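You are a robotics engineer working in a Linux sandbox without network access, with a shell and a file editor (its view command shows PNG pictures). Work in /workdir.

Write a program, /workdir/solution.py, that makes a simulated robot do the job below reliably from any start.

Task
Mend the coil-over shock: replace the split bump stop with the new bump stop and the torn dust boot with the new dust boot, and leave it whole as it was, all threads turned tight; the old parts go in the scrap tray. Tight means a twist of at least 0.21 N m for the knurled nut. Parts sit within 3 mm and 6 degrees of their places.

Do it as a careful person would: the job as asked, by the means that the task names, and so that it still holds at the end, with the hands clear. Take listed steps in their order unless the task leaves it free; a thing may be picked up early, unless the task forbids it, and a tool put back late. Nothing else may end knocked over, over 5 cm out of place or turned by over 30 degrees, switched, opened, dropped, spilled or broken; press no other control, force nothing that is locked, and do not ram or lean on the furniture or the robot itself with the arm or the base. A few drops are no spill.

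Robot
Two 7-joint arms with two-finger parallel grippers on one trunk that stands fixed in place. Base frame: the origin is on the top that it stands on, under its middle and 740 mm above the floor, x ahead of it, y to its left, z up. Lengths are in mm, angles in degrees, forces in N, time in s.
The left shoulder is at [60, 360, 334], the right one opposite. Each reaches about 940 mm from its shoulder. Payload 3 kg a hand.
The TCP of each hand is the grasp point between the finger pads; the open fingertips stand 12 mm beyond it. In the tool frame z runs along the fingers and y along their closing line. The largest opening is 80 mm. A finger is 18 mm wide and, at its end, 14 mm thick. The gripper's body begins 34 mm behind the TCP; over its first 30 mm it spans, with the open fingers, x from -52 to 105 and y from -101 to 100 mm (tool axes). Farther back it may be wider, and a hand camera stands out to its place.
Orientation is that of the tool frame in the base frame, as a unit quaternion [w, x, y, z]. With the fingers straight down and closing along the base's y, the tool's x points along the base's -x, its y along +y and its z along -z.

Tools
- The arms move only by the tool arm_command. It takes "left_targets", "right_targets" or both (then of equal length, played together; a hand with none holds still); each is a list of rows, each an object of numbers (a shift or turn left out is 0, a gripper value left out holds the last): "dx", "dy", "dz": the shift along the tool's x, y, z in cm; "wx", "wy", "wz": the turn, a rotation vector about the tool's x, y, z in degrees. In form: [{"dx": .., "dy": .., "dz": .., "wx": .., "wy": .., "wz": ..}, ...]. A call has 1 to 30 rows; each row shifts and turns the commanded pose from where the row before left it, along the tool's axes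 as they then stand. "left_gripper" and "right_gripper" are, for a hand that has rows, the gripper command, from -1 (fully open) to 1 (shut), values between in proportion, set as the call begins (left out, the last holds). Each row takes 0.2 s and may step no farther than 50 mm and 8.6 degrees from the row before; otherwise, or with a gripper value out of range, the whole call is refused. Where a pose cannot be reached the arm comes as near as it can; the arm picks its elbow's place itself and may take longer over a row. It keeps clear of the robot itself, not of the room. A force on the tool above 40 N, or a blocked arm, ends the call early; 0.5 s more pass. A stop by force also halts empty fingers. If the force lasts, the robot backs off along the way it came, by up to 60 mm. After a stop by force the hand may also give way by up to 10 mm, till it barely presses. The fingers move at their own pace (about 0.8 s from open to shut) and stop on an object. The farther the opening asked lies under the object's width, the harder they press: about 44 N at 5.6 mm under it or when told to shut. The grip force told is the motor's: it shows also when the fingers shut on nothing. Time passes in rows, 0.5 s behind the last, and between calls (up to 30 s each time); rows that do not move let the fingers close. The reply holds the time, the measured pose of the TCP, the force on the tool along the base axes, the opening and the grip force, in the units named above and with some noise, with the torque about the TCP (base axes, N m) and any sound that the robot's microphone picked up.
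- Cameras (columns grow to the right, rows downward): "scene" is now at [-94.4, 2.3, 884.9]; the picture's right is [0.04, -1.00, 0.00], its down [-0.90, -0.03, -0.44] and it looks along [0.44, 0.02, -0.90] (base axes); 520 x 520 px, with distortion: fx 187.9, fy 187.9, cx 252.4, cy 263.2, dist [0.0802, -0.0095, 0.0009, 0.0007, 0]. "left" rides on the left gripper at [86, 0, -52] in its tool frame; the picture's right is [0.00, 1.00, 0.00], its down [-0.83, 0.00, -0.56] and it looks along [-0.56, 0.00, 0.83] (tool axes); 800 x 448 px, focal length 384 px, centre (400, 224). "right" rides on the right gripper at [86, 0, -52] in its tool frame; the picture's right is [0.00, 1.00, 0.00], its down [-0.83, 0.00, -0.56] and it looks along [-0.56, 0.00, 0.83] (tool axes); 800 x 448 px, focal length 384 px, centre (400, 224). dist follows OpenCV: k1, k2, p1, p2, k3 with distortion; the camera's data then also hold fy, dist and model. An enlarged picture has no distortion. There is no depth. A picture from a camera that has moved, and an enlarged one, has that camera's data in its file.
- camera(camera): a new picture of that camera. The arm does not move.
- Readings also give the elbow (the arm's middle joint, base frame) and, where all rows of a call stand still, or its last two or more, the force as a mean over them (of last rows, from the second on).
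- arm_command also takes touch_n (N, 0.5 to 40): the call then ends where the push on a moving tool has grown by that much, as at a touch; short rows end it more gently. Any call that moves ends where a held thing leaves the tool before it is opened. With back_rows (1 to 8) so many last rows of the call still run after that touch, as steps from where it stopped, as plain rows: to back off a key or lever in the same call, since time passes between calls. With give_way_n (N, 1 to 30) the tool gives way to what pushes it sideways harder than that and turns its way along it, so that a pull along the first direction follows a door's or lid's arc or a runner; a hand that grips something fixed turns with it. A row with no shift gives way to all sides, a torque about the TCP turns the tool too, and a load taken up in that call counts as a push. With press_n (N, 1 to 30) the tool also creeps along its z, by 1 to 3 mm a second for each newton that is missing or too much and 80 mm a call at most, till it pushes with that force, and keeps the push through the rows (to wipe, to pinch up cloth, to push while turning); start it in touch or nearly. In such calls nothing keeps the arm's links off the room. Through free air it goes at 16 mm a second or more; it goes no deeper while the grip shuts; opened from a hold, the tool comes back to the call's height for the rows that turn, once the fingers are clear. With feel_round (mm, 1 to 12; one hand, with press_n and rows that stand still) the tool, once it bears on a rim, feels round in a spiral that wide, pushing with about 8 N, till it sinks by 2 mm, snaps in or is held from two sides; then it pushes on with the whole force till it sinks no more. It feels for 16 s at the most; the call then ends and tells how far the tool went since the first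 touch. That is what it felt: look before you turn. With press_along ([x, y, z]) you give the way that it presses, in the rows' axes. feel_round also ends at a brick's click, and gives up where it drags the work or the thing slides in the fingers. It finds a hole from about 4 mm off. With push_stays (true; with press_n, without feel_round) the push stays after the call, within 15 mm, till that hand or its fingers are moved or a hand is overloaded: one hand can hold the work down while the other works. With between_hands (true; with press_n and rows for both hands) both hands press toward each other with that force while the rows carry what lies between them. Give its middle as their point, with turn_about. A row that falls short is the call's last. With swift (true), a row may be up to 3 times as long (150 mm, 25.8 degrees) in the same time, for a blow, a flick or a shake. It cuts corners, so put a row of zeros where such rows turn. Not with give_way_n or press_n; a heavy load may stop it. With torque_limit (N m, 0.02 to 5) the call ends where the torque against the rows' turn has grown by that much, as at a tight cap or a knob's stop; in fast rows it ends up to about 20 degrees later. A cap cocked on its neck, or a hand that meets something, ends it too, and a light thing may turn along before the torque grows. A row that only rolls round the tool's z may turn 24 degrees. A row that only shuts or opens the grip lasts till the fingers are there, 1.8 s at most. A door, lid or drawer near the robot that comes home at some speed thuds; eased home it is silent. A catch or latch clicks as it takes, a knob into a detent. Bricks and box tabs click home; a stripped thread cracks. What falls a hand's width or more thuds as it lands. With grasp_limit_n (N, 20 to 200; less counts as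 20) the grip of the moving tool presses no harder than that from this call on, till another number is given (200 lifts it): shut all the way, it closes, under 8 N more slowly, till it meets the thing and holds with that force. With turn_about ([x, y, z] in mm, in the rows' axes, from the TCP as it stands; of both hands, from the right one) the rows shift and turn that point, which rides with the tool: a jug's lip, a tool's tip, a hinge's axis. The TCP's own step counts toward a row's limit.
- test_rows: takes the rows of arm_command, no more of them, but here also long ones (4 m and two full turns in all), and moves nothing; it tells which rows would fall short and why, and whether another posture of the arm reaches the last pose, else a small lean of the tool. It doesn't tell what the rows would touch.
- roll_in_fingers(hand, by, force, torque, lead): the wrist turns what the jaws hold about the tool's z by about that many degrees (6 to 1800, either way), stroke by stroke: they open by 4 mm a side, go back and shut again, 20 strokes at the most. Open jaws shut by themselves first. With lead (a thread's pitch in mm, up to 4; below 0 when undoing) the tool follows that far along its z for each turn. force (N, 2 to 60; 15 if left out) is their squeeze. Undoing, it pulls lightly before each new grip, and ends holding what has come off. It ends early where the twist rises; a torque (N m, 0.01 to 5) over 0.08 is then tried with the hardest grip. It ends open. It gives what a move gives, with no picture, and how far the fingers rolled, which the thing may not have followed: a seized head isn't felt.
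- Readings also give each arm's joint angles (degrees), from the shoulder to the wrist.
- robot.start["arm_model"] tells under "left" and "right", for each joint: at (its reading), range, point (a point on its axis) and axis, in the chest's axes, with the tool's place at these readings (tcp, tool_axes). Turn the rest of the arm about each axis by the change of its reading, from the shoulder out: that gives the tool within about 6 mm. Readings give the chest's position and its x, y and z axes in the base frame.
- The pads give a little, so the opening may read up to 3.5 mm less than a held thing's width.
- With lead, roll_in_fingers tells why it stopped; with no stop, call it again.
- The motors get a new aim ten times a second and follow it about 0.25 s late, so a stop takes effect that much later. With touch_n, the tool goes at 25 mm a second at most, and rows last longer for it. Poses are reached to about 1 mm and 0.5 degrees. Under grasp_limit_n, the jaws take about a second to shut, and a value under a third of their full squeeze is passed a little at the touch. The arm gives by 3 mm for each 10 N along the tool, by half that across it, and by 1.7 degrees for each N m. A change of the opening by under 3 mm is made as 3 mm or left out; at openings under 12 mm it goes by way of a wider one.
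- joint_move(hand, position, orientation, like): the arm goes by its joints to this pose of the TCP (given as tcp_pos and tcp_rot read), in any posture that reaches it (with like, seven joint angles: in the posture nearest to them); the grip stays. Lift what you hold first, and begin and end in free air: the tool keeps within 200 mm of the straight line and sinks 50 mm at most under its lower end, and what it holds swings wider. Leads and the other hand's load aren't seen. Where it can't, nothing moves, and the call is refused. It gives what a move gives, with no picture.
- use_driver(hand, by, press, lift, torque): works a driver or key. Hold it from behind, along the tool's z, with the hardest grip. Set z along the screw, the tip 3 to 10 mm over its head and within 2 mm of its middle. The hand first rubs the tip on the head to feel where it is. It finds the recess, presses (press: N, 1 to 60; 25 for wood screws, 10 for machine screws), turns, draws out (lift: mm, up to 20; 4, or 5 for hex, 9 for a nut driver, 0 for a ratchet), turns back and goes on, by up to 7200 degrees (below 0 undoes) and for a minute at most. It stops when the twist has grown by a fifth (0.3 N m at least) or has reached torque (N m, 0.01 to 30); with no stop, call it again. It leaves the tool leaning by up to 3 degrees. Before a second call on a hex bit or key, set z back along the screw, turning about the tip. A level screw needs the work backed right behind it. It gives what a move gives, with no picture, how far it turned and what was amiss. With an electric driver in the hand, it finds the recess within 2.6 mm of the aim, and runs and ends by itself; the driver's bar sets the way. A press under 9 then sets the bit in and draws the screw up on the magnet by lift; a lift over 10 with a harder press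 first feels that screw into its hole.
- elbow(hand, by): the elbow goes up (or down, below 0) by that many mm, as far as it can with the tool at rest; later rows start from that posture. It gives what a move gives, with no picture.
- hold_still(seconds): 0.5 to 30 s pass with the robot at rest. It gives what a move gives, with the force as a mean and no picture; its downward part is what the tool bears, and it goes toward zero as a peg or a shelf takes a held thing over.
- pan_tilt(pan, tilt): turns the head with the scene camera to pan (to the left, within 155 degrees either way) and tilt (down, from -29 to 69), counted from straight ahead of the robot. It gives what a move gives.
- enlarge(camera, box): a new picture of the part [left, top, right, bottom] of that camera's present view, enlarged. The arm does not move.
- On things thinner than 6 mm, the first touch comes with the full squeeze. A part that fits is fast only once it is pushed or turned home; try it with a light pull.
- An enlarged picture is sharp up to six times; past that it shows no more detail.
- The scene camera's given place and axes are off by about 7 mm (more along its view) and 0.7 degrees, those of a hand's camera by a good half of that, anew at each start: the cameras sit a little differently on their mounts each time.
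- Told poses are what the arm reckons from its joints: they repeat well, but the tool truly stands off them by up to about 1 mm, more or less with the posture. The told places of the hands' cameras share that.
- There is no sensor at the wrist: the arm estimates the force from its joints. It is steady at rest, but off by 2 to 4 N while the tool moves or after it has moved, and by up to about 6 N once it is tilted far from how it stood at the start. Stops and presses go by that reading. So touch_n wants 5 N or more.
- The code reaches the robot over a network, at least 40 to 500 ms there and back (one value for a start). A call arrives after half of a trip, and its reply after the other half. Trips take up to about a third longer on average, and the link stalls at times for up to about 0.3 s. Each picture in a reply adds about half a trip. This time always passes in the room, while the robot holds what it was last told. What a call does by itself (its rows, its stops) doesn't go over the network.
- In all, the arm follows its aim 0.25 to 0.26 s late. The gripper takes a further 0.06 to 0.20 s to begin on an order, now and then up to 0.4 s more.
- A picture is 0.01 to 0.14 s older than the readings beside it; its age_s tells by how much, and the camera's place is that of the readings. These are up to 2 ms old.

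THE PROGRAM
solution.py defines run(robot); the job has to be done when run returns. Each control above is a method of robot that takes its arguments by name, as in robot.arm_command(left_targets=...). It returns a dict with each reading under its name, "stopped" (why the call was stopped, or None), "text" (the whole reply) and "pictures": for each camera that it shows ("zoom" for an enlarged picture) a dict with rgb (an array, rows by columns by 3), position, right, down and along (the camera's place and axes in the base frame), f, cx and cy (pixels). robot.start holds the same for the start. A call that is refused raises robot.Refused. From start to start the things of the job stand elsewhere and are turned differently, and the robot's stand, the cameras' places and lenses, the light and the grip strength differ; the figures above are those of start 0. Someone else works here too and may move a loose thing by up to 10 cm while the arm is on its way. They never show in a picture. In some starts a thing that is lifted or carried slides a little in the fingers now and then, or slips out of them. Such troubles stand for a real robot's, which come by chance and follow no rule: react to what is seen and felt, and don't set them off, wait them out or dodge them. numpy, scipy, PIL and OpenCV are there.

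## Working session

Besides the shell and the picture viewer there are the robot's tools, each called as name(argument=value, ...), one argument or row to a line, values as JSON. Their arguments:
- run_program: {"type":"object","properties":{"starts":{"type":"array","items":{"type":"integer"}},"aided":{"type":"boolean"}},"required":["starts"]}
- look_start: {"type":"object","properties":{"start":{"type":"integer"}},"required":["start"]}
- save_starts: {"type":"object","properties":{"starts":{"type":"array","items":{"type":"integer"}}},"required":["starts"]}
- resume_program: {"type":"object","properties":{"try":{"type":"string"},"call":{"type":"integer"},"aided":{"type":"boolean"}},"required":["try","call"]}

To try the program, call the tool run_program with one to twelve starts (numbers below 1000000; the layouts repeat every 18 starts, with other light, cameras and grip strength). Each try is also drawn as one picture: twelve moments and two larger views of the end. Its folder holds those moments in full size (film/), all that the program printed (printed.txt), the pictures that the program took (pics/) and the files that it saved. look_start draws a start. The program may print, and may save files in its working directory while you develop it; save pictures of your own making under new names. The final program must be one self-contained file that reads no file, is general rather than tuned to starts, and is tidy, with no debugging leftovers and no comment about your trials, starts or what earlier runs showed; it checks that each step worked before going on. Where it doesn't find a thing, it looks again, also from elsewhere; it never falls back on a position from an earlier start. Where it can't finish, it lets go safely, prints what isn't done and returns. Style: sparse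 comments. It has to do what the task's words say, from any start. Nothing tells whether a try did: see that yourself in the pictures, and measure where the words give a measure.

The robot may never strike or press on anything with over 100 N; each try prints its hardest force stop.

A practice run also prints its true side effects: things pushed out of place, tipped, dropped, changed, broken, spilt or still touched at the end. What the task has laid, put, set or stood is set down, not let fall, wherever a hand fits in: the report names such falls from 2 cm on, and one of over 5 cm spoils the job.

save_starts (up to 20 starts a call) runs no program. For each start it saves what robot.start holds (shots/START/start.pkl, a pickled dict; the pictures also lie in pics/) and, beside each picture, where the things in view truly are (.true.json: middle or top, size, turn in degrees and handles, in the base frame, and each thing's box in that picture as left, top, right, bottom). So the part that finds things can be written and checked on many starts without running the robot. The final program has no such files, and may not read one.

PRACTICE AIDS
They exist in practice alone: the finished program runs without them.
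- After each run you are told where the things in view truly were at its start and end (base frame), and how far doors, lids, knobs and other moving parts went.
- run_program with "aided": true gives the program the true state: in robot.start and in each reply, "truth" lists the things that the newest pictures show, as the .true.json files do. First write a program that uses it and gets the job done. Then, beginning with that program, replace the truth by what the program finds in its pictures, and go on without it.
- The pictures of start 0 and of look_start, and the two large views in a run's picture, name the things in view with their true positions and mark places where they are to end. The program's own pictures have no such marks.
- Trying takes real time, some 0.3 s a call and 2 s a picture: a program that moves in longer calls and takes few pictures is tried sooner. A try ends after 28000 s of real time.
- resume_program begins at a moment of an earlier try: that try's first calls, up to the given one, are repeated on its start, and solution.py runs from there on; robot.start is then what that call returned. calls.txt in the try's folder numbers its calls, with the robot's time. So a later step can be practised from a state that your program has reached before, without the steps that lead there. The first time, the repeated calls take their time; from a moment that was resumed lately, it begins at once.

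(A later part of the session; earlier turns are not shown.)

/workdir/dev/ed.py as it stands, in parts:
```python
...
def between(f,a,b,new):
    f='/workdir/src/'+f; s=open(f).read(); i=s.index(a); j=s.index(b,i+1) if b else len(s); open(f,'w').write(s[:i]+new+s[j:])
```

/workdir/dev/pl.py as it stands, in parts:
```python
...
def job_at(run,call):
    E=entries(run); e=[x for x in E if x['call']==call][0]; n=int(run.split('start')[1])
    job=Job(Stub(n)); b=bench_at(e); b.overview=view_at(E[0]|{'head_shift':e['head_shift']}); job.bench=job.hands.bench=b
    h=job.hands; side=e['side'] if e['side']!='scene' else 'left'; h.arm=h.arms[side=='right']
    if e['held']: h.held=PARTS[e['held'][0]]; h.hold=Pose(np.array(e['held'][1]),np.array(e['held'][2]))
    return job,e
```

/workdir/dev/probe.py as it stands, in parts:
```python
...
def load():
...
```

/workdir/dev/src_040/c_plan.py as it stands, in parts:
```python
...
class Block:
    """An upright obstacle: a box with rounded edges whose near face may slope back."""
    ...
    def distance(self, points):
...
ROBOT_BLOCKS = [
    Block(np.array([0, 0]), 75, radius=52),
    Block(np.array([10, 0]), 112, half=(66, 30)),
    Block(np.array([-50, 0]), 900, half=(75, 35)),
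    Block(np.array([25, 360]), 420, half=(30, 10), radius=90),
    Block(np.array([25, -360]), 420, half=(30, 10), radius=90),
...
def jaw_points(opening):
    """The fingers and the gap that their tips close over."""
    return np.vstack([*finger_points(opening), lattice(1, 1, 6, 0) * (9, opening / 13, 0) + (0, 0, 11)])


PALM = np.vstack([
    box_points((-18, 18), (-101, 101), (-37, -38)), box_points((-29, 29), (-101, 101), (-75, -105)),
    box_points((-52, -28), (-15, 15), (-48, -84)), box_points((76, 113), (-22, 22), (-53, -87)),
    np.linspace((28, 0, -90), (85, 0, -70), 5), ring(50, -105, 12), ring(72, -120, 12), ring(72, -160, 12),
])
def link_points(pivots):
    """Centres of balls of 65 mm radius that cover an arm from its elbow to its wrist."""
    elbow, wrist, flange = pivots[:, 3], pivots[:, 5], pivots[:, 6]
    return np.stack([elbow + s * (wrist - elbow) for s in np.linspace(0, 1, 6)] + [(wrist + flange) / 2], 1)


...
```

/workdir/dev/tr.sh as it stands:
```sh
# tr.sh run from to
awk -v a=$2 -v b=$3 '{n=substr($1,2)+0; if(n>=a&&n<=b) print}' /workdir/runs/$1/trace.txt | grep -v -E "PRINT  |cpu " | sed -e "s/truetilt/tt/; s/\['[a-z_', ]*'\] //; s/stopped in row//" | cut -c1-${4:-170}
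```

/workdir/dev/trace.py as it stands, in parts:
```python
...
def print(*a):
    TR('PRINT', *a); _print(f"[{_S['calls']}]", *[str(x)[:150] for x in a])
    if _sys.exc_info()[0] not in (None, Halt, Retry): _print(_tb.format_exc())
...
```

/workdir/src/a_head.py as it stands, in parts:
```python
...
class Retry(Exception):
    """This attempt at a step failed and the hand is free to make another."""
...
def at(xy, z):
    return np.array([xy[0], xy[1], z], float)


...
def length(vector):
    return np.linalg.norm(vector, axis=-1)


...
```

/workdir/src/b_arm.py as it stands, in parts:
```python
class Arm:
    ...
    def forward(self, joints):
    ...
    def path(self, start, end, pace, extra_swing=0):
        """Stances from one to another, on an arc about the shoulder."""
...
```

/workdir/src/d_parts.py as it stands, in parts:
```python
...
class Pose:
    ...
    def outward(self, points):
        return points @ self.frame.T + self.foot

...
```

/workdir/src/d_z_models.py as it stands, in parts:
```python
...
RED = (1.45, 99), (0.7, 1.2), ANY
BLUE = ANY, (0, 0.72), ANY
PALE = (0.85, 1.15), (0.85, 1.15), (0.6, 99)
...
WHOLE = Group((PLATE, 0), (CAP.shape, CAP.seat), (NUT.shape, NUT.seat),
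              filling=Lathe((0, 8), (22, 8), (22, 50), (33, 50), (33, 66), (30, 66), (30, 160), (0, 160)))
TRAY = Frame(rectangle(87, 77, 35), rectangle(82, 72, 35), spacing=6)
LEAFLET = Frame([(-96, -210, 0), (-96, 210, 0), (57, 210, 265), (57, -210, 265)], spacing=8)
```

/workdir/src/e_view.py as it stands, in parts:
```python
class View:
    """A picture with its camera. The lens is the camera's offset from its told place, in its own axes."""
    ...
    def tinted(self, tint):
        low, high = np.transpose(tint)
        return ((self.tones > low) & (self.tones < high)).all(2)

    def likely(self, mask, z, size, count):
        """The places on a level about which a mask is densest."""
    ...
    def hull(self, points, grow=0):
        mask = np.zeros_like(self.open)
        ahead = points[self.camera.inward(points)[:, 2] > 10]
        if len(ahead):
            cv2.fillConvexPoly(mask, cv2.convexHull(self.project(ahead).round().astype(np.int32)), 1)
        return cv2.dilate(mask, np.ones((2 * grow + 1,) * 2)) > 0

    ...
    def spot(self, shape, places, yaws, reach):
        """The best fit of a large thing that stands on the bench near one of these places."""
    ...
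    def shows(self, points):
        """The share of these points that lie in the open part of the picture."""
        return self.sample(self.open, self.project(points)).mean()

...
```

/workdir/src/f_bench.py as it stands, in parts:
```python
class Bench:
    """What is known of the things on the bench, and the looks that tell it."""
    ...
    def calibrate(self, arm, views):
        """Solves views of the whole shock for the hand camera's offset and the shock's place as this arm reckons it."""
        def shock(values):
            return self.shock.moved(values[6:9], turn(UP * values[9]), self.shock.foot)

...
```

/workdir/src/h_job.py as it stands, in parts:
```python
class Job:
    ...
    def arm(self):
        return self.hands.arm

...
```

View /workdir/runs/041_start121/pics/004_zoom.png

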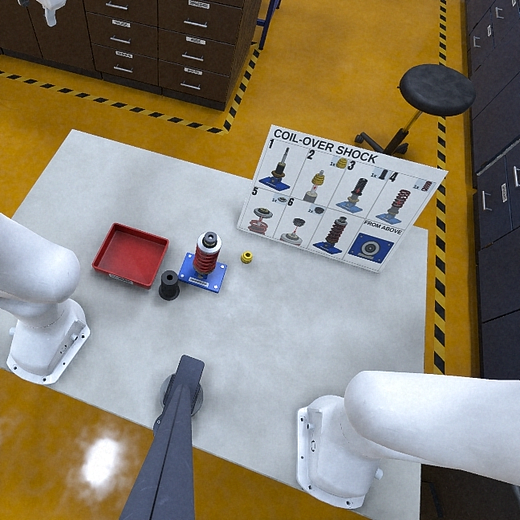

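```bash
cd /workdir && cat dev/vl.py; cat dev/pl.py; cat runs/041_start121/pics/004_zoom.json; ls -d runs/*/ | wc -l; ls runs/*/pics/004_zoom.png runs/*/pics/003_zoom.png 2>/dev/null | wc -l
```

```text
import sys; sys.path.insert(0,'/workdir/dev')
import glob as _g, time, pickle, re, types
for _f in sorted(_g.glob('/workdir/src/[a-f]*.py')): exec(compile(open(_f).read(),_f,'exec'))
from ds import entries,load
np.set_printoptions(suppress=True,precision=2,linewidth=200)
def draw(view,items,scale=2,box=None,gamma=0.6,text='',size=None):
    im=(255*(view.rgb/255)**gamma).astype(np.uint8)[:,:,::-1]
    P=[view.project(view.outline(*it)[0]) for it in items]
    if box is None:
        A=np.vstack(P) if P and len(np.vstack(P)) else np.array([[0,0],im.shape[1::-1]])
        c=(A.min(0)+A.max(0))/2; h=np.ptp(A,axis=0).max()/2*1.15+8; box=np.r_[c-h,c+h]
    if size: scale=size/(box[2]-box[0])
    W,H=int(round((box[2]-box[0])*scale)),int(round((box[3]-box[1])*scale))
    out=cv2.warpAffine(im,np.array([[scale,0,-box[0]*scale],[0,scale,-box[1]*scale]],float),(W,H),flags=cv2.INTER_CUBIC)
    for p in P:
        for q in (p-box[:2])*scale: cv2.circle(out,tuple(int(v) for v in np.round(q*8)),6,(0,255,0),-1,cv2.LINE_AA,3)
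    cv2.putText(out,text,(2,12),0,0.42,(255,0,255),1)
    return out
def sheet(ims,cols,f='/tmp/m.png'):
    H=max(i.shape[0] for i in ims);W=max(i.shape[1] for i in ims)
    M=np.zeros((-(-len(ims)//cols)*H,cols*W,3),np.uint8)
    for k,i in enumerate(ims):
        r,c=divmod(k,cols); M[r*H:r*H+i.shape[0],c*W:c*W+i.shape[1]]=i
    cv2.imwrite(f,M)
RUNS=['023_start1','023_start2','023_start3','023_start4']+['025_start%d'%i for i in (5,6,7,8,9,10,11,12,13,14,16,17)]
CAL=pickle.load(open('/workdir/dev/cal.pkl','rb'))
PARTS={p.name:p for p in(NUT,CAP,SPRING,OLD_BOOT,OLD_STOP,NEW_BOOT,NEW_STOP)}
def mk(e,lens=np.zeros(6)):
    v=View(load(e['file']),np.array(lens))
    return v if e['side']=='scene' else v.without(np.array(e['tcp'])+finger_points(e['width'])@np.array(e['tool']).T)
def truth_pose(T,name): return Pose.upright(np.array(T[name]['centre'])-UP*PARTS[name].height/2)
def true_bench(T,base):
    b=Bench.__new__(Bench); b.shock=Pose.upright(base); b.false_leads=[]
    b.tray=Pose.upright(at(T['w scrap']['top'],0),T['w scrap']['yaw']); b.leaflet=Pose.upright(at(T['leaflet']['centre'],0),T['leaflet']['yaw']+90)
    b.places={p:truth_pose(T,n) for n,p in PARTS.items() if n in T}
    return b
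def history(r):
    A=entries(r); T={}
    for a in A[::-1]: T.update(a['T'])
    for e in A:
        T={**T,**e['T']}; yield e,T
def bench_at(e):
    """Bench as the traced program knew it at a picture."""
    b=Bench.__new__(Bench); b.false_leads=[]; P=lambda x:Pose(np.array(x[0]),np.array(x[1]))
    b.shock,b.tray,b.leaflet=P(e['shock']),P(e['tray']),P(e['leaflet']); b.places={PARTS[n]:P(x) for n,x in e['places'].items()}
    return b
def view_at(e):
    v=mk(e,e['lens'] if e['side']!='scene' else np.zeros(6))
    if e['side']=='scene': v.camera=v.camera.moved(np.array(e['head_shift']))
    return v
from vl import *
for _f in sorted(_g.glob('/workdir/src/[g-z]*.py')) if False else sorted(__import__('glob').glob('/workdir/src/[g-z]*.py')): exec(compile(open(_f).read(),_f,'exec'))
class Stub:
    def __init__(s,n): s.start=pickle.load(open(f'/workdir/shots/{n%18}/start.pkl','rb'))
def job_at(run,call):
    E=entries(run); e=[x for x in E if x['call']==call][0]; n=int(run.split('start')[1])
    job=Job(Stub(n)); b=bench_at(e); b.overview=view_at(E[0]|{'head_shift':e['head_shift']}); job.bench=job.hands.bench=b
    h=job.hands; side=e['side'] if e['side']!='scene' else 'left'; h.arm=h.arms[side=='right']
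    if e['held']: h.held=PARTS[e['held'][0]]; h.hold=Pose(np.array(e['held'][1]),np.array(e['held'][2]))
    return job,e
{"position": [-98.3, 22.2, 884.8], "right": [0.3374, -0.9414, 0.0], "down": [-0.8459, -0.3032, -0.4389], "along": [0.4131, 0.1481, -0.8986], "f": 348.9, "cx": 166.1, "cy": 265.2, "age_s": 0.093}134
83
```

```bash
cd /workdir && cat > dev/t_survey.py <<'P'
from vl import *
import json,glob,os
truth={}
for n in range(18):
    T=json.load(open(glob.glob(f'/workdir/shots/{n}/pics/*scene.true.json')[0]))
    T=T if isinstance(T,list) else T.get('things',T)
    truth[n]={t['name']:t for t in T}
runs=sorted(glob.glob('/workdir/runs/*/'))
k,m=int(sys.argv[1]),int(sys.argv[2])
for run in runs[k::m]:
    f=sorted(glob.glob(run+'pics/00[2-5]_zoom.png'))
    if not f or int(run.split('/')[-2][:3])<30: continue
    n=int(run.rstrip('/').split('start')[1])%18; t=truth[n].get('leaflet')
    view=View(load(f[0])); printed=view.tinted(PALE)&view.busy
    out=[]
    for p in view.likely(printed,230,300,5):
        s,pose=view.spot(LEAFLET,[p],range(-30,31,2),(150,130))
        ok=t and length(pose.foot[:2]-t['centre'][:2])<45
        out.append(f"{'*' if ok else ''}({p[0]:.0f},{p[1]:.0f}) {s:.2f}")
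    print(run.split('/')[-2],' '.join(out),flush=True)
P
cd dev; (timeout 560 python3 t_survey.py 0 2 > /tmp/s0.txt 2>&1 &  timeout 560 python3 t_survey.py 1 2 > /tmp/s1.txt 2>&1; wait); cat /tmp/s0.txt /tmp/s1.txt | sort > /tmp/s.txt; wc -l /tmp/s.txt; head -5 /tmp/s.txt; python3 - <<'P'
import re
tr=[];fa=[]
for l in open('/tmp/s.txt'):
    c=re.findall(r'(\*?)\((-?\d+),(-?\d+)\) ([\d.]+)',l)
    t=[(float(x[3]),i) for i,x in enumerate(c) if x[0]]; f=[float(x[3]) for x in c if not x[0]]
    if not t or t[0][1]>0 or max(t)[0]<0.55 or max(f+[0])>0.35: print(l.strip())
    if t: tr.append(max(t)[0])
    fa.append(max(f+[0]))
print(sorted(tr)[:10],sorted(fa)[-10:])
P
```

```text
70 /tmp/s.txt
034_start19 *(484,-39) 0.58 (25,252) 0.44 (184,-3) 0.20 (751,99) 0.38 (724,-219) 0.48
034_start20 *(412,-207) 0.49 (163,-39) 0.21 (25,237) 0.20 (142,-339) 0.27 (550,-474) 0.42
034_start21 *(529,-204) 0.61 (289,-24) 0.25 (43,255) 0.30 (709,-444) 0.54 (13,-216) 0.35
034_start22 *(496,-120) 0.59 (256,60) 0.23 (7,258) 0.44 (691,-348) 0.44 (751,39) 0.30
034_start24 *(502,-195) 0.59 (13,261) 0.32 (262,-15) 0.22 (697,-423) 0.49 (-5,-246) 0.30
034_start19 *(484,-39) 0.58 (25,252) 0.44 (184,-3) 0.20 (751,99) 0.38 (724,-219) 0.48
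034_start20 *(412,-207) 0.49 (163,-39) 0.21 (25,237) 0.20 (142,-339) 0.27 (550,-474) 0.42
034_start21 *(529,-204) 0.61 (289,-24) 0.25 (43,255) 0.30 (709,-444) 0.54 (13,-216) 0.35
034_start22 *(496,-120) 0.59 (256,60) 0.23 (7,258) 0.44 (691,-348) 0.44 (751,39) 0.30
034_start24 *(502,-195) 0.59 (13,261) 0.32 (262,-15) 0.22 (697,-423) 0.49 (-5,-246) 0.30
034_start25 *(475,-138) 0.51 (-2,258) 0.47 (235,42) 0.21 (-200,30) 0.50 (703,-333) 0.47
034_start26 *(454,-63) 0.56 (25,270) 0.39 *(733,48) 0.56 (160,-3) 0.20 (682,-258) 0.45
034_start28 *(448,-243) 0.50 (25,252) 0.37 (232,-33) 0.17 (160,-327) 0.24 (727,-132) 0.35
034_start29 *(493,-72) 0.61 (253,108) 0.17 (4,276) 0.38 (217,-192) 0.16 (721,123) 0.37
034_start30 *(514,18) 0.68 (7,261) 0.45 (214,42) 0.16 (742,213) 0.39 (-200,42) 0.36
034_start33 *(469,-186) 0.54 (7,237) 0.54 (229,-6) 0.24 (-200,18) 0.44 (-14,-219) 0.28
034_start34 *(490,-318) 0.60 (235,-159) 0.13 (1,234) 0.43 (226,-462) 0.29 (-53,-243) 0.21
037_start18 *(463,-264) 0.55 (4,228) 0.52 (235,-69) 0.26 (181,-369) 0.31 (-200,6) 0.53
037_start20 *(415,-207) 0.49 (166,-39) 0.20 (28,228) 0.21 (145,-339) 0.28 (547,-477) 0.42
037_start21 *(535,-207) 0.62 (295,-27) 0.24 (34,246) 0.27 (715,-447) 0.54 (259,-327) 0.21
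037_start22 *(496,-117) 0.58 (247,51) 0.21 (-2,246) 0.44 (691,-345) 0.41 (751,42) 0.34
037_start23 *(445,-198) 0.53 (178,-60) 0.20 (4,237) 0.32 (190,-360) 0.34 (-77,-222) 0.41
037_start25 *(481,-138) 0.51 (-8,252) 0.46 (241,42) 0.24 (676,-366) 0.45 (-200,21) 0.30
037_start26 *(451,-63) 0.56 (13,258) 0.39 *(730,48) 0.56 (154,-9) 0.20 (679,-258) 0.45
037_start27 *(544,-312) 0.62 (295,-144) 0.12 (10,234) 0.25 (676,-582) 0.41 (274,-444) 0.19
037_start28 *(451,-243) 0.54 (223,-48) 0.21 (25,234) 0.37 (169,-348) 0.22 (730,-132) 0.35
037_start29 *(493,-69) 0.60 (244,99) 0.24 (-5,267) 0.28 (673,-309) 0.39 (223,-201) 0.17
037_start30 *(526,24) 0.70 (238,108) 0.15 (-17,267) 0.38 (-197,27) 0.36 (754,219) 0.29
037_start34 *(490,-318) 0.63 (235,-159) 0.23 (1,228) 0.40 (223,-459) 0.24 (-53,-243) 0.18
038_start36 *(442,-270) 0.68 (4,228) 0.45 (214,-75) 0.27 (160,-375) 0.33 (-200,6) 0.26
038_start37 *(487,-33) 0.66 (10,243) 0.42 (187,0) 0.19 (742,126) 0.36 (682,-261) 0.39
038_start38 *(376,-165) 0.58 (136,15) 0.18 (-2,282) 0.13 (100,-285) 0.21 (556,-405) 0.41
038_start40 *(490,-114) 0.50 (235,45) 0.22 (-2,249) 0.41 (670,-354) 0.43 (4,-231) 0.36
038_start42 *(484,-198) 0.54 (244,-18) 0.22 (7,246) 0.43 (664,-438) 0.47 (7,-231) 0.37
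038_start43 *(565,-141) 0.53 (286,-30) 0.24 (-5,255) 0.37 (331,-330) 0.23 (7,-246) 0.26
038_start45 *(595,-327) 0.64 (340,-168) 0.21 (22,237) 0.40 (328,-468) 0.16 (31,-246) 0.31
038_start47 *(505,-78) 0.59 (250,81) 0.20 (1,249) 0.43 (241,-222) 0.20 (637,-348) 0.41
038_start49 *(499,-159) 0.62 (7,255) 0.48 (271,36) 0.31 (-200,36) 0.42 (679,-399) 0.47
038_start50 *(472,-69) 0.52 (223,99) 0.22 (-32,258) 0.39 (202,-201) 0.20 (712,111) 0.36
038_start51 *(502,-207) 0.60 (262,-27) 0.25 (1,216) 0.47 (-200,-9) 0.43 (226,-327) 0.28
038_start53 *(469,-225) 0.66 (229,-45) 0.17 (13,234) 0.37 *(697,-420) 0.44 (748,-114) 0.26
039_start54 *(445,-285) 0.67 (7,225) 0.42 (229,-75) 0.25 (157,-369) 0.22 (577,-555) 0.60
039_start56 *(382,-183) 0.67 (133,-15) 0.23 (1,255) 0.16 (112,-315) 0.23 (541,-438) 0.41
039_start57 *(505,-222) 0.65 (277,-27) 0.24 (10,231) 0.34 (685,-462) 0.47 (223,-327) 0.24
039_start58 *(517,-120) 0.58 (262,39) 0.22 (10,249) 0.37 (757,60) 0.30 (697,-360) 0.38
039_start59 *(463,-189) 0.59 (190,-63) 0.20 (1,237) 0.20 (217,-363) 0.26 (-56,-237) 0.41
039_start63 *(529,-306) 0.55 (280,-138) 0.21 (25,222) 0.27 (688,-561) 0.41 (259,-438) 0.22
039_start64 *(511,-228) 0.62 (271,-48) 0.24 (34,249) 0.38 (235,-348) 0.25 (-20,-189) 0.35
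039_start66 *(505,6) 0.68 (31,291) 0.40 (205,45) 0.14 (-200,99) 0.27 (733,201) 0.35
039_start67 *(550,-162) 0.58 (301,6) 0.28 (19,255) 0.42 (-200,48) 0.35 (280,-294) 0.14
039_start70 *(472,-327) 0.70 (217,-168) 0.26 (10,225) 0.31 (604,-597) 0.67 (-71,-252) 0.39
040_start100 *(562,-243) 0.51 (298,-99) 0.19 (28,249) 0.34 (304,-399) 0.22 (31,-246) 0.35
040_start101 *(481,-66) 0.60 (241,114) 0.23 (-23,258) 0.37 (661,-306) 0.40 (709,129) 0.30
040_start102 *(535,12) 0.66 (28,258) 0.43 (235,39) 0.19 (-200,63) 0.31 (763,207) 0.27
040_start103 *(574,-180) 0.50 (319,-21) 0.20 (25,240) 0.43 (310,-324) 0.19 (-200,39) 0.40
040_start104 *(559,-66) 0.60 (289,66) 0.20 (4,240) 0.45 (310,-234) 0.19 (619,-360) 0.29
040_start105 *(505,-201) 0.62 (265,-21) 0.24 (1,225) 0.47 (229,-321) 0.24 (-200,0) 0.46
040_start106 *(487,-303) 0.59 (223,-159) 0.16 (-5,228) 0.43 (-71,-219) 0.00 (229,-459) 0.27
040_start107 *(508,-216) 0.60 (268,-36) 0.19 (25,240) 0.32 (703,-444) 0.49 (802,-156) 0.30
040_start108 *(475,-249) 0.44 (16,237) 0.53 (235,-69) 0.21 (-200,27) 0.44 (199,-369) 0.31
040_start109 *(505,-42) 0.56 (217,42) 0.14 (-8,243) 0.35 (745,138) 0.38 (685,-282) 0.50
040_start111 *(511,-210) 0.63 (16,246) 0.41 (283,-15) 0.25 (706,-438) 0.54 (10,-222) 0.25
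041_start113 *(490,-207) 0.60 (211,-96) 0.20 (256,-396) 0.17 (22,207) 0.17 (-38,-264) 0.40
041_start114 *(535,-204) 0.61 (286,-36) 0.26 (16,249) 0.41 (265,-336) 0.24 (-14,-225) 0.27
041_start115 *(562,-162) 0.61 (292,-30) 0.24 (7,246) 0.37 (313,-330) 0.21 (646,-450) 0.30
041_start116 *(499,-69) 0.57 (211,15) 0.12 (19,246) 0.40 (739,111) 0.37 (667,-318) 0.38
041_start117 *(514,-285) 0.47 (274,-105) 0.25 (19,240) 0.36 (694,-525) 0.56 (4,-237) 0.30
041_start118 *(481,-225) 0.63 (253,-30) 0.25 (28,240) 0.41 (199,-330) 0.23 (592,-504) 0.50
041_start119 *(523,-75) 0.52 (259,69) 0.23 (19,249) 0.44 (-200,42) 0.32 (268,-234) 0.21
041_start120 *(529,15) 0.69 (241,99) 0.20 (-14,258) 0.38 (313,-195) 0.26 (724,243) 0.32
041_start121 *(499,-162) 0.45 (19,258) 0.53 (271,33) 0.32 (-200,51) 0.33 (-23,-225) 0.28
041_start122 *(469,-66) 0.53 (220,102) 0.23 (-29,270) 0.30 (-11,-237) 0.30 (709,114) 0.34
041_start123 *(469,-204) 0.55 (16,222) 0.47 (241,-9) 0.27 (649,-444) 0.48 (-200,12) 0.37
[0.44, 0.45, 0.47, 0.49, 0.49, 0.5, 0.5, 0.5, 0.51, 0.51] [0.53, 0.53, 0.53, 0.54, 0.54, 0.54, 0.54, 0.56, 0.6, 0.67]
```

```bash
cd /workdir && python3 - <<'P'
s=open('dev/t_survey.py').read()
s=s.replace('''        out.append(f"{'*' if ok else ''}({p[0]:.0f},{p[1]:.0f}) {s:.2f}")''','''        if pose is None: continue
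        m_=view.hull(pose.outward(LEAFLET.points))&(view.open>0)
        near=t and length(pose.foot[:2]-t['centre'][:2])
        out.append(f"{'*' if ok else ''}({near:.0f}) {s:.2f} {printed[m_].mean():.2f} {view.busy[m_].mean():.2f} {view.tinted(PALE)[m_].mean():.2f} {view.shows(pose.outward(LEAFLET.points)):.2f}")''')
open('dev/t_survey2.py','w').write(s)
P
cd dev; (timeout 560 python3 t_survey2.py 0 2 > /tmp/s0.txt 2>&1 &  timeout 560 python3 t_survey2.py 1 2 > /tmp/s1.txt 2>&1; wait); cat /tmp/s0.txt /tmp/s1.txt | sort > /tmp/s.txt; python3 - <<'P'
import re,numpy as np
R=[]
for l in open('/tmp/s.txt'):
    for c in re.findall(r'(\*?)\((\d+)\) ([\d.]+) ([\d.]+) ([\d.]+) ([\d.]+) ([\d.]+)',l): R.append([c[0]=='*']+[float(x) for x in c[1:]])
R=np.array(R); np.set_printoptions(precision=2,suppress=True)
print('cols: dist score printed busy pale shows')
for name,m in ('true',R[:,0]==1),('near',(R[:,0]==0)&(R[:,1]<300)),('far',(R[:,0]==0)&(R[:,1]>=300)):
    print(name,m.sum(),'min',R[m,1:].min(0),'med',np.median(R[m,1:],0),'max',R[m,1:].max(0),'score*printed',(R[m,2]*R[m,3]).min().round(3),(R[m,2]*R[m,3]).max().round(3))
F=R[R[:,0]==0]; print(F[np.argsort(-F[:,2]*F[:,3])[:8],1:])
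T=R[R[:,0]==1]; print(T[np.argsort(T[:,2]*T[:,3])[:5],1:])
P
```

```text
cols: dist score printed busy pale shows
true 73 min [1.   0.44 0.33 0.48 0.79 0.87] med [14.    0.59  0.35  0.51  0.81  1.  ] max [42.    0.7   0.39  0.54  0.84  1.  ] score*printed 0.15 0.259
near 118 min [58.    0.14  0.11  0.22  0.62  0.52] med [186.5    0.27   0.23   0.39   0.77   1.  ] max [296.     0.67   0.32   0.51   0.91   1.  ] score*printed 0.022 0.201
far 159 min [303.     0.     0.03   0.06   0.11   0.25] med [656.     0.32   0.13   0.21   0.95   0.87] max [853.     0.54   0.24   0.98   1.     1.  ] score*printed 0.0 0.117
[[116.     0.67   0.3    0.47   0.81   0.74]
 [123.     0.6    0.3    0.47   0.77   0.78]
 [100.     0.56   0.29   0.49   0.75   0.77]
 [114.     0.54   0.27   0.5    0.69   1.  ]
 [108.     0.54   0.27   0.5    0.7    1.  ]
 [115.     0.54   0.26   0.49   0.69   1.  ]
 [106.     0.49   0.28   0.48   0.73   1.  ]
 [114.     0.48   0.27   0.5    0.69   0.94]]
[[25.    0.44  0.34  0.53  0.79  1.  ]
 [28.    0.44  0.35  0.5   0.83  1.  ]
 [24.    0.45  0.35  0.54  0.8   1.  ]
 [20.    0.47  0.35  0.54  0.79  1.  ]
 [22.    0.49  0.34  0.49  0.83  1.  ]]
```

```bash
cd /workdir && grep -n "printed" src/*.py; python3 - <<'P'
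import sys
sys.path.insert(0,'dev'); from ed import *
s=open('src/f_bench.py').read()
if 'spot_leaflet' not in s:
    between('f_bench.py','            blue, red, printed =','    def calibrate(self, arm, views)','''            shock = view.spot(WHOLE, view.likely(view.tinted(BLUE), 8, 90, 4), range(-90, 90, 6), (36, 36))
            tray = view.spot(TRAY, view.likely(view.tinted(RED), 20, 150, 3), range(0, 180, 4), (45, 45))
            leaflet = self.spot_leaflet(view)
            if min(shock[0], tray[0], leaflet[0]) > 0.42:
                break
        for name, (score, _), least in ("shock", shock, 0.42), ("scrap tray", tray, 0.36), ("leaflet", leaflet, 0.28):
            if score < least:
                raise Retry("could not find the " + name)
        self.shock, self.tray, self.leaflet, self.overview = shock[1], tray[1], leaflet[1], view

    def spot_leaflet(self, view):
        """The arms are pale and edged too, so the outline has to be filled with print."""
        printed, best = view.tinted(PALE) & view.busy, (0, None)
        for place in view.likely(printed, 230, 300, 3):
            score, pose = view.spot(LEAFLET, [place], range(-30, 31, 2), (150, 130))
            if score:
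                filled = printed[view.hull(pose.outward(LEAFLET.points))].mean()
                best = max(best, (score * min(1, filled / 0.33) ** 3, pose), key=first)
        return best

''')
P
cat > dev/t_survey3.py <<'P'
from vl import *
import json,glob,os
truth={}
for n in range(18):
    T=json.load(open(glob.glob(f'/workdir/shots/{n}/pics/*scene.true.json')[0]))
    T=T if isinstance(T,list) else T.get('things',T)
    truth[n]={t['name']:t for t in T}
runs=sorted(glob.glob('/workdir/runs/*/'))
k,m=int(sys.argv[1]),int(sys.argv[2])
b=Bench.__new__(Bench)
for run in runs[k::m]:
    f=sorted(glob.glob(run+'pics/00[2-5]_zoom.png'))
    if not f or int(run.split('/')[-2][:3])<30: continue
    n=int(run.rstrip('/').split('start')[1])%18; T=truth[n]
    view=View(load(f[0]))
    s,p=b.spot_leaflet(view); out=[s,length(p.foot[:2]-T['leaflet']['centre'][:2])]
    for shape,tint,args,yaws,reach,c in (WHOLE,BLUE,(8,90,4),range(-90,90,6),(36,36),T['knurled nut']['centre']),(TRAY,RED,(20,150,3),range(0,180,4),(45,45),T['w scrap']['top']):
        R=[view.spot(shape,[q],yaws,reach) for q in view.likely(view.tinted(tint),*args)]
        out+=[max([0]+[s for s,p in R if p and length(p.foot[:2]-c[:2])<45]),max([0]+[s for s,p in R if p and length(p.foot[:2]-c[:2])>=45])]
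    print(run.split('/')[-2],*np.round(out,2),flush=True)
P
cd dev; (timeout 560 python3 t_survey3.py 0 2 > /tmp/s0.txt 2>&1 &  timeout 560 python3 t_survey3.py 1 2 > /tmp/s1.txt 2>&1; wait); cat /tmp/s0.txt /tmp/s1.txt | sort > /tmp/s.txt; python3 - <<'P'
import numpy as np
R=np.array([[float(x) for x in l.split()[1:]] for l in open('/tmp/s.txt')])
print(len(R),'leaflet score, err, shock true, false, tray true, false'); print(R.min(0)); print(np.median(R,0)); print(R.max(0)); print((R[:,2]-R[:,3]).min(),(R[:,4]-R[:,5]).min())
P
```

```text
src/f_bench.py:73:            blue, red, printed = view.tinted(BLUE), view.tinted(RED), view.tinted(PALE) & view.busy
src/f_bench.py:76:            leaflet = view.spot(LEAFLET, view.likely(printed, 230, 300, 2), range(-30, 31, 2), (150, 130))
70 leaflet score, err, shock true, false, tray true, false
[0.44 0.61 0.53 0.28 0.43 0.16]
[ 0.59  14.415  0.67   0.34   0.54   0.265]
[ 0.7  41.69  0.72  0.38  0.61  0.35]
0.22000000000000003 0.14
```

```bash
cd /workdir && sh dev/tr.sh 041_start117 238 272 175; echo ......; sh dev/tr.sh 041_start117 340 368 175; echo ......;  sh dev/tr.sh 041_start119 236 250 175
```

```text
[241 361s]   see split bump stop 0.71 OK at [294.4, 201.8, 16.9] tilt 0 err [0.4, -1.2, -0.1] tt 0
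[241 361s] ===== fit the new bump stop
[241 361s] pick_up new bump stop
[241 361s]   choose_grip new bump stop right [464.61, -146.75, 16.03, 167.8, 30.0] room 6.59 open 54
[245 370s]   see new bump stop 0.69 OK at [465.4, -147.4, 13.0] tilt 0 err [0.4, -0.4, -0.0] tt 0
[245 370s]   see new dust boot 0.66 OK at [339.4, -342.2, 43.4] tilt 0 err [-0.6, -1.2, -0.6] tt 0
[245 370s]   see knurled nut 0.66 OK at [465.2, 3.3, 8.0] tilt 0 err [1.2, -1.7, 0.0] tt 0
[245 370s]   see spring top cap 0.68 OK at [451.5, 122.6, 10.4] tilt 0 err [1.5, -2.4, -0.6] tt 0
[245 370s]   choose_grip new bump stop right [465.43, -147.43, 16.03, 167.67, 30.0] room 6.59 open 54
[247 374s]   see new bump stop 0.68 OK at [465.4, -147.4, 12.9] tilt 0 err [0.4, -0.4, -0.1] tt 0
[247 374s]   choose_grip new bump stop right [465.4, -147.39, 16.03, 167.68, 30.0] room 6.59 open 54
[249 380s] stop:  15 (right hand): the arm was blocked; the commanded pos | pick_up/close_on/lower/move
[250 381s] stop:  4 (right hand): the arm was blocked (hand on something  | pick_up/close_on/lower/move
[250 381s] PRINT Trying again to fit the new bump stop: the fingers met something
[252 391s] ===== fit the new bump stop
[252 391s] find new bump stop
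[253 391s]   see new bump stop 0.64 OK at [465.0, -147.8, 13.0] tilt 0 err [0.0, -0.8, -0.0] tt 0
[253 391s] pick_up new bump stop
[253 391s]   choose_grip new bump stop right [465.04, -147.85, 15.64, 207.65, 23.0] room 3.11 open 54
[256 397s]   see new bump stop 0.67 OK at [465.0, -147.4, 13.0] tilt 0 err [0.0, -0.4, -0.0] tt 0
[256 397s]   see knurled nut 0.65 OK at [464.6, 3.4, 8.0] tilt 0 err [0.6, -1.6, 0.0] tt 0
[256 397s]   see spring top cap 0.66 OK at [450.6, 122.7, 10.4] tilt 0 err [0.6, -2.3, -0.6] tt 0
[256 397s]   choose_grip new bump stop right [465.05, -147.36, 15.64, 207.7, 23.0] room 3.08 open 54
[258 401s]   see new bump stop 0.75 OK at [464.6, -146.9, 12.9] tilt 0 err [-0.4, 0.1, -0.1] tt 0
[258 401s]   choose_grip new bump stop right [464.63, -146.91, 15.64, 207.78, 23.0] room 3.41 open 54
[259 405s] stop:  1 (right hand): the arm was blocked; the commanded pose | pick_up/close_on/go/move
[259 405s] PRINT Trying again to fit the new bump stop: the hand met something
[261 414s] ===== fit the new bump stop
[261 414s] find new bump stop
[262 414s]   see new bump stop 0.66 OK at [464.6, -147.3, 13.0] tilt 0 err [-0.4, -0.3, -0.0] tt 0
[262 414s] pick_up new bump stop
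[262 414s]   choose_grip new bump stop right [464.57, -147.32, 15.64, 207.74, 23.0] room 3.48 open 54
[265 418s]   see new bump stop 0.69 OK at [465.0, -147.2, 13.0] tilt 0 err [-0.0, -0.2, -0.0] tt 0
[265 418s]   see knurled nut 0.66 OK at [464.3, 3.7, 8.0] tilt 0 err [0.3, -1.3, 0.0] tt 0
[265 418s]   see spring top cap 0.69 OK at [450.2, 123.0, 10.4] tilt 0 err [0.2, -2.0, -0.6] tt 0
[265 418s]   choose_grip new bump stop right [464.96, -147.23, 15.64, 207.72, 23.0] room 3.15 open 54
[267 422s]   see new bump stop 0.73 OK at [465.1, -147.1, 12.9] tilt 0 err [0.1, -0.1, -0.1] tt 0
[267 422s]   choose_grip new bump stop right [465.11, -147.05, 15.64, 207.73, 23.0] room 3.01 open 54
[271 430s]   hold new bump stop w 27.4 [-3.35, 0.01, 3.87] lean 22.92 at [464.4, -147.6, 11.4] tilt 0 err [-0.6, -0.6, -1.6] tt 0
......
[342 538s] stop:  10 (right hand): the force on the tool changed by as mu | put_on/move
[344 543s] inspect new dust boot
[346 545s]   see new dust boot 0.68 OK at [330.6, -100.4, 105.0] tilt 0 err [0.6, -0.4, -1.0] tt 0
[346 545s] ===== fit the coil spring
[346 545s] pick_up coil spring
[346 545s]   choose_grip coil spring right [210.72, 3.51, 96.66, -17.53, 0.0] room 31.76 open 80
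[355 554s] PRINT Trying again to fit the coil spring: the hand fell short
[357 556s] ===== fit the coil spring
[357 556s] find coil spring
[358 556s]   see coil spring 0.68 OK at [210.5, 4.0, 48.8] tilt 0 err [0.5, -1.0, -0.2] tt 0
[358 556s] pick_up coil spring
[358 556s]   choose_grip coil spring right [210.46, 4.0, 96.77, 7.54, 0.0] room 32.86 open 80
[366 565s] PRINT Trying again to fit the coil spring: the hand fell short
......
[238 418s]   see split bump stop 0.59 OK at [371.7, 310.7, 17.0] tilt 0 err [0.7, -0.3, 0.0] tt 0
[238 418s] ===== fit the new bump stop
[238 418s] pick_up new bump stop
[238 418s]   choose_grip new bump stop left [426.26, 143.32, 14.63, -20.62, -12.0] room 5.48 open 54
[242 425s]   see new bump stop 0.69 OK at [426.7, 143.2, 13.0] tilt 0 err [0.7, -0.8, -0.0] tt 0
[242 425s]   see spring top cap 0.61 OK at [541.7, 264.5, 10.4] tilt 0 err [1.7, -0.5, -0.6] tt 0
[242 425s]   choose_grip new bump stop left [426.65, 143.18, 14.63, -20.61, -12.0] room 5.12 open 54
[245 431s]   see new bump stop 0.65 OK at [427.0, 142.9, 12.9] tilt 0 err [1.0, -1.1, -0.1] tt 0
[245 431s]   see spring top cap 0.67 OK at [542.0, 264.5, 10.6] tilt 0 err [2.0, -0.5, -0.4] tt 0
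[245 431s]   choose_grip new bump stop left [426.96, 142.87, 14.63, -20.62, -12.0] room 4.74 open 54
[247 436s] stop:  4 (left hand): the arm was blocked; the commanded pose  | pick_up/close_on/lower/move
[248 437s] stop:  3 (left hand): the arm was blocked (hand on something o | pick_up/close_on/lower/move
[248 437s] PRINT Trying again to fit the new bump stop: the fingers met something
[250 446s] ===== fit the new bump stop
[250 446s] find new bump stop
```

```bash
cd /workdir && cat > /tmp/why.py <<'P'
import sys; sys.path.insert(0,'/workdir/dev')
from pl import *
import json
def why(run,pic,call):
    job,e=job_at(run,pic); b=job.bench
    L=[json.loads(l) for l in open(f'/workdir/runs/{run}/log.jsonl')]
    d=[x for x in L if x['kind']=='call' and x['call']==call][0]
    s='right' if any(k.startswith('right') for k in d['args']) else 'left'; arm=job.hands.arms[s=='right']
    print(run,call,s,d[s+'_tcp_pos'],d[s+'_contact_force'],d[s+'_joint angles'],d['stopped'])
    w,x,y,z=d[s+'_tcp_rot']; R=Rotation.from_quat([x,y,z,w]).as_matrix(); tcp=np.array(d[s+'_tcp_pos'])
    T={t['name']:t for q in L if q.get('truth') and q['call']<=call for t in q['truth']}
    t=T['leaflet']; print(' leaflet est',b.leaflet.foot,b.leaflet.yaw,'true',t['centre'],t['yaw']+90,t.get('size'))
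    loc=np.vstack([jaw_points(d[s+'_width']),PALM]); P=tcp+loc@R.T
    _,_,piv,ax=arm.forward(np.array([d[s+'_joint angles']])); links=link_points(piv); fore=np.hstack([links[:,3:],links[:,4:6]-60*arm.sign*ax[:,5:6]])[0]
    blocks=b.blocks()+ROBOT_BLOCKS+[Block(at(t['centre'],0),268,(97,210),0,t['yaw']+90,0.55)]
    for k in blocks:
        D=k.distance(P); F=k.distance(fore)-65
        if min(D.min(),F.min())<35: print('  block',k.centre,k.top,k.radius,'hand',D.min().round(1),loc[D.argmin()],P[D.argmin()],'fore',F.min().round(1),F.argmin())
    print('  lowest palm',P[-len(PALM):,2].min().round(1),'links',(links[0,:,2]-65).min().round(1))
for a in sys.argv[1:]:
    r,p,c=a.split(':'); why(r,int(p),int(c))
P
python3 /tmp/why.py 041_start117:247:249 041_start117:258:259 041_start119:245:247; sh dev/tr.sh 041_start121 372 396 170 | grep -v " see "; python3 - <<'P'
import json
for l in open('/workdir/runs/041_start117/log.jsonl'):
    d=json.loads(l)
    if d['kind']=='call' and (347<=d['call']<=355 or 414<=d['call']<=422) and d['right_tcp_pos']: print(d['call'],d['where'][-20:],d['right_tcp_pos'],d['right_joint angles'],d['right_contact_force'],d['text'][:2] if d['call'] in(349,350) else '')
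P
```

```text
041_start117 249 right [466.8, -148.3, 23.6] [-0.9, -0.5, 2.6] [13.2, 25.7, 12.4, 138.8, -112.1, 24.4, -35.1] stopped in row 15 (right hand): the arm was blocked; the commanded pose is now the measured one
 leaflet est [ 600.84 -337.24   -0.02] 0.3273032687483729 true [614.0, -350.0, 133.0] 0.0 [420.0, 193.0, 265.0]
  block [ 465.43 -147.43   12.98] 25.980623862605107 16 hand -15.1 [-9.  0. 11.] [ 464.58 -147.81    9.57] fore 87.7 3
  block [ 330.33 -100.7    -0.35] 64 33 hand 24.3 [-52. -15. -84.] [ 385.14 -114.46   70.2 ] fore 68.1 3
  block [ 330.33 -100.7    -0.35] 112 17 hand 9.7 [ -72.    0. -120.] [ 347.36 -121.29   91.33] fore 44.7 3
  block [ 330.33 -100.7    -0.35] 190 6 hand 10.4 [ -72.    0. -160.] [ 327.8  -116.86  125.94] fore 36.0 3
  block [ 600.84 -337.24   -0.02] 268 8 hand 15.9 [  9.  -27.1  11. ] [ 485.74 -124.8    18.58] fore 86.3 3
  lowest palm 39.1 links 109.7
041_start117 259 right [462.9, -146.6, 46.5] [0.4, -0.9, 1.3] [21.5, 25.1, 8.5, 154.3, 10.2, -22.5, -189.6] stopped in row 1 (right hand): the arm was blocked; the commanded pose is now the measured one
 leaflet est [ 600.84 -337.24   -0.02] 0.3273032687483729 true [614.0, -350.0, 133.0] 0.0 [420.0, 193.0, 265.0]
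  block [ 465.05 -147.36   12.98] 25.981935612870323 16 hand 6.9 [-9.   16.34 11.  ] [ 467.   -162.91   32.86] fore 103.5 3
  block [ 330.33 -100.7    -0.35] 64 33 hand 33.1 [ -18. -101.  -38.] [387.93 -72.    74.5 ] fore 59.0 3
  block [ 330.33 -100.7    -0.35] 112 17 hand 18.0 [ -29. -101.  -90.] [361.06 -86.23 118.09] fore 33.1 3
  block [ 330.33 -100.7    -0.35] 190 6 hand 22.1 [ -29. -101. -105.] [355.89 -88.96 131.9 ] fore -6.1 5
  block [ 600.84 -337.24   -0.02] 268 8 hand 19.9 [ 9.   40.55 11.  ] [ 492.98 -176.56   39.87] fore 124.7 3
  lowest palm 70.4 links 106.2
041_start119 247 left [426.1, 142.9, 41.9] [1.0, 0.6, -3.7] [-103.5, -26.6, 149.2, 145.2, 86.0, 7.6, -55.8] stopped in row 4 (left hand): the arm was blocked; the commanded pose is now the measured one
 leaflet est [ 576.22 -104.85   -0.06] 3.0055341735292767 true [573.0, -95.0, 133.0] 3.0 [420.0, 193.0, 265.0]
  block [426.65 143.18  12.96] 25.961276702499024 16 hand 3.2 [ 9.   12.37 11.  ] [424.3 156.7  29.2] fore 104.3 3
  block [307.88 248.62  47.57] 91.07150259801601 29 hand 12.6 [113.    22.   -75.67] [315.47 207.8   92.17] fore 75.2 3
  block [330.78  99.88   0.1 ] 64 33 hand 19.6 [ 18.   -67.33 -37.  ] [378.93  88.78  74.65] fore 58.8 3
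  block [330.78  99.88   0.1 ] 112 17 hand 14.0 [ 29.   -67.33 -75.  ] [361.46  95.46 109.51] fore 14.5 3
  block [330.78  99.88   0.1 ] 190 6 hand 7.3 [  36.    -62.35 -160.  ] [340.27 109.08 191.15] fore -28.9 3
  block [330.85 204.56   0.36] 35 0 hand 28.3 [ 9.  44.8 -8. ] [431.92 188.57  47.62] fore 101.5 3
  block [417.46 276.61   0.36] 35 0 hand 27.8 [ 9.  44.8 -8. ] [431.92 188.57  47.62] fore 104.4 3
  lowest palm 70.0 links 122.4
[373 677s]   choose_grip coil spring left [347.49, -294.33, 28.46, -113.26, -33.0] room 45.44 open 80
[375 680s]   choose_grip coil spring left [346.99, -294.14, 27.85, -113.29, -33.0] room 43.03 open 80
[378 685s]   choose_grip coil spring left [347.22, -294.37, 29.4, -113.28, -33.0] room 49.22 open 80
[380 693s] stop:  25 (left hand): the force on the tool changed by as muc | pick_up/close_on/lower/move
[381 694s] stop:  4 (left hand): the force on the tool changed by as much | pick_up/close_on/lower/move
[381 694s] PRINT Trying again to fit the coil spring: the fingers met something
[383 704s] ===== fit the coil spring
[383 704s] find coil spring
[384 704s] inspect coil spring
[389 714s] pick_up coil spring
[389 714s]   choose_grip coil spring right [362.85, -261.04, 28.0, 64.67, 58.0] room 37.37 open 80
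[389 714s] use right
[393 731s]   choose_grip coil spring right [361.23, -261.57, 26.38, 64.68, 58.0] room 30.86 open 80
[395 735s] stop:  3 (right hand): the arm was blocked; the commanded pose | pick_up/go/move
[395 735s] PRINT Trying again to fit the coil spring: the hand met something
347 pick_up/grip [329.9, -100.9, 227.8] [149.0, 70.3, -107.5, 151.9, 65.6, 80.3, 22.4] [0.4, -0.6, 1.1] 
348 ck_up/travel/go/move [247.6, -21.6, 219.0] [162.9, 72.1, -104.7, 149.8, 68.3, 81.6, 32.3] [1.1, -2.4, 1.9] 
349 ck_up/travel/go/move [248.0, -21.8, 219.1] [162.9, 72.0, -104.8, 149.8, 68.3, 81.6, 32.2] [1.0, -2.4, 1.8] ['stops so far: 3']
350 ck_up/travel/go/move [248.0, -21.8, 219.1] [162.9, 72.0, -104.8, 149.8, 68.3, 81.6, 32.2] [0.9, -2.2, 2.0] ['stops so far: 3']
351 ck_up/travel/go/move [248.0, -21.8, 219.1] [162.9, 72.0, -104.8, 149.8, 68.3, 81.6, 32.2] [1.0, -2.1, 1.9] 
352 ck_up/travel/go/move [248.0, -21.8, 219.1] [162.9, 72.0, -104.8, 149.8, 68.3, 81.6, 32.2] [0.9, -2.2, 1.8] 
353 ck_up/travel/go/move [248.0, -21.8, 219.1] [162.9, 72.0, -104.8, 149.8, 68.3, 81.6, 32.2] [0.9, -2.2, 1.9] 
354 ck_up/travel/go/move [248.0, -21.8, 219.1] [162.9, 72.0, -104.8, 149.8, 68.3, 81.6, 32.2] [0.9, -2.1, 1.8] 
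355 ck_up/travel/go/move [248.0, -21.8, 219.1] [162.9, 72.0, -104.8, 149.8, 68.3, 81.6, 32.2] [0.8, -2.2, 1.8] 
414 back_off/grip [244.4, -18.9, 225.8] [163.6, 71.4, -105.8, 149.4, 67.3, 81.8, 100.8] [1.4, -1.8, 0.8] 
415 back_off/move [244.4, -18.9, 225.8] [163.6, 71.4, -105.8, 149.4, 67.3, 81.8, 100.8] [1.2, -1.6, 0.9] 
417 /park/travel/go/move [289.9, 7.2, 249.4] [154.0, 65.7, -105.2, 140.7, 63.3, 80.5, 118.7] [0.0, -2.4, 0.8] 
418 /park/travel/go/move [290.3, 7.2, 249.8] [153.8, 65.7, -105.2, 140.6, 63.3, 80.6, 118.6] [0.1, -2.9, 1.4] 
419 /park/travel/go/move [547.9, -530.8, 480.0] [109.9, 12.3, -134.3, 106.1, 8.8, 82.4, -52.3] [1.0, -0.8, 0.8] 
420 /park/travel/go/move [548.0, -530.4, 480.0] [109.9, 12.3, -134.3, 106.1, 8.8, 82.4, -52.1] [0.9, -0.8, 0.8] 
421 pick_up/grip [548.1, -530.3, 479.9] [109.9, 12.3, -134.3, 106.1, 8.8, 82.4, -52.1] [0.8, -0.8, 1.0] 
422 ck_up/travel/go/move [548.0, -530.3, 480.0] [109.8, 12.3, -134.2, 106.1, 8.8, 82.4, -52.1] [0.8, -0.8, 0.9] 
```

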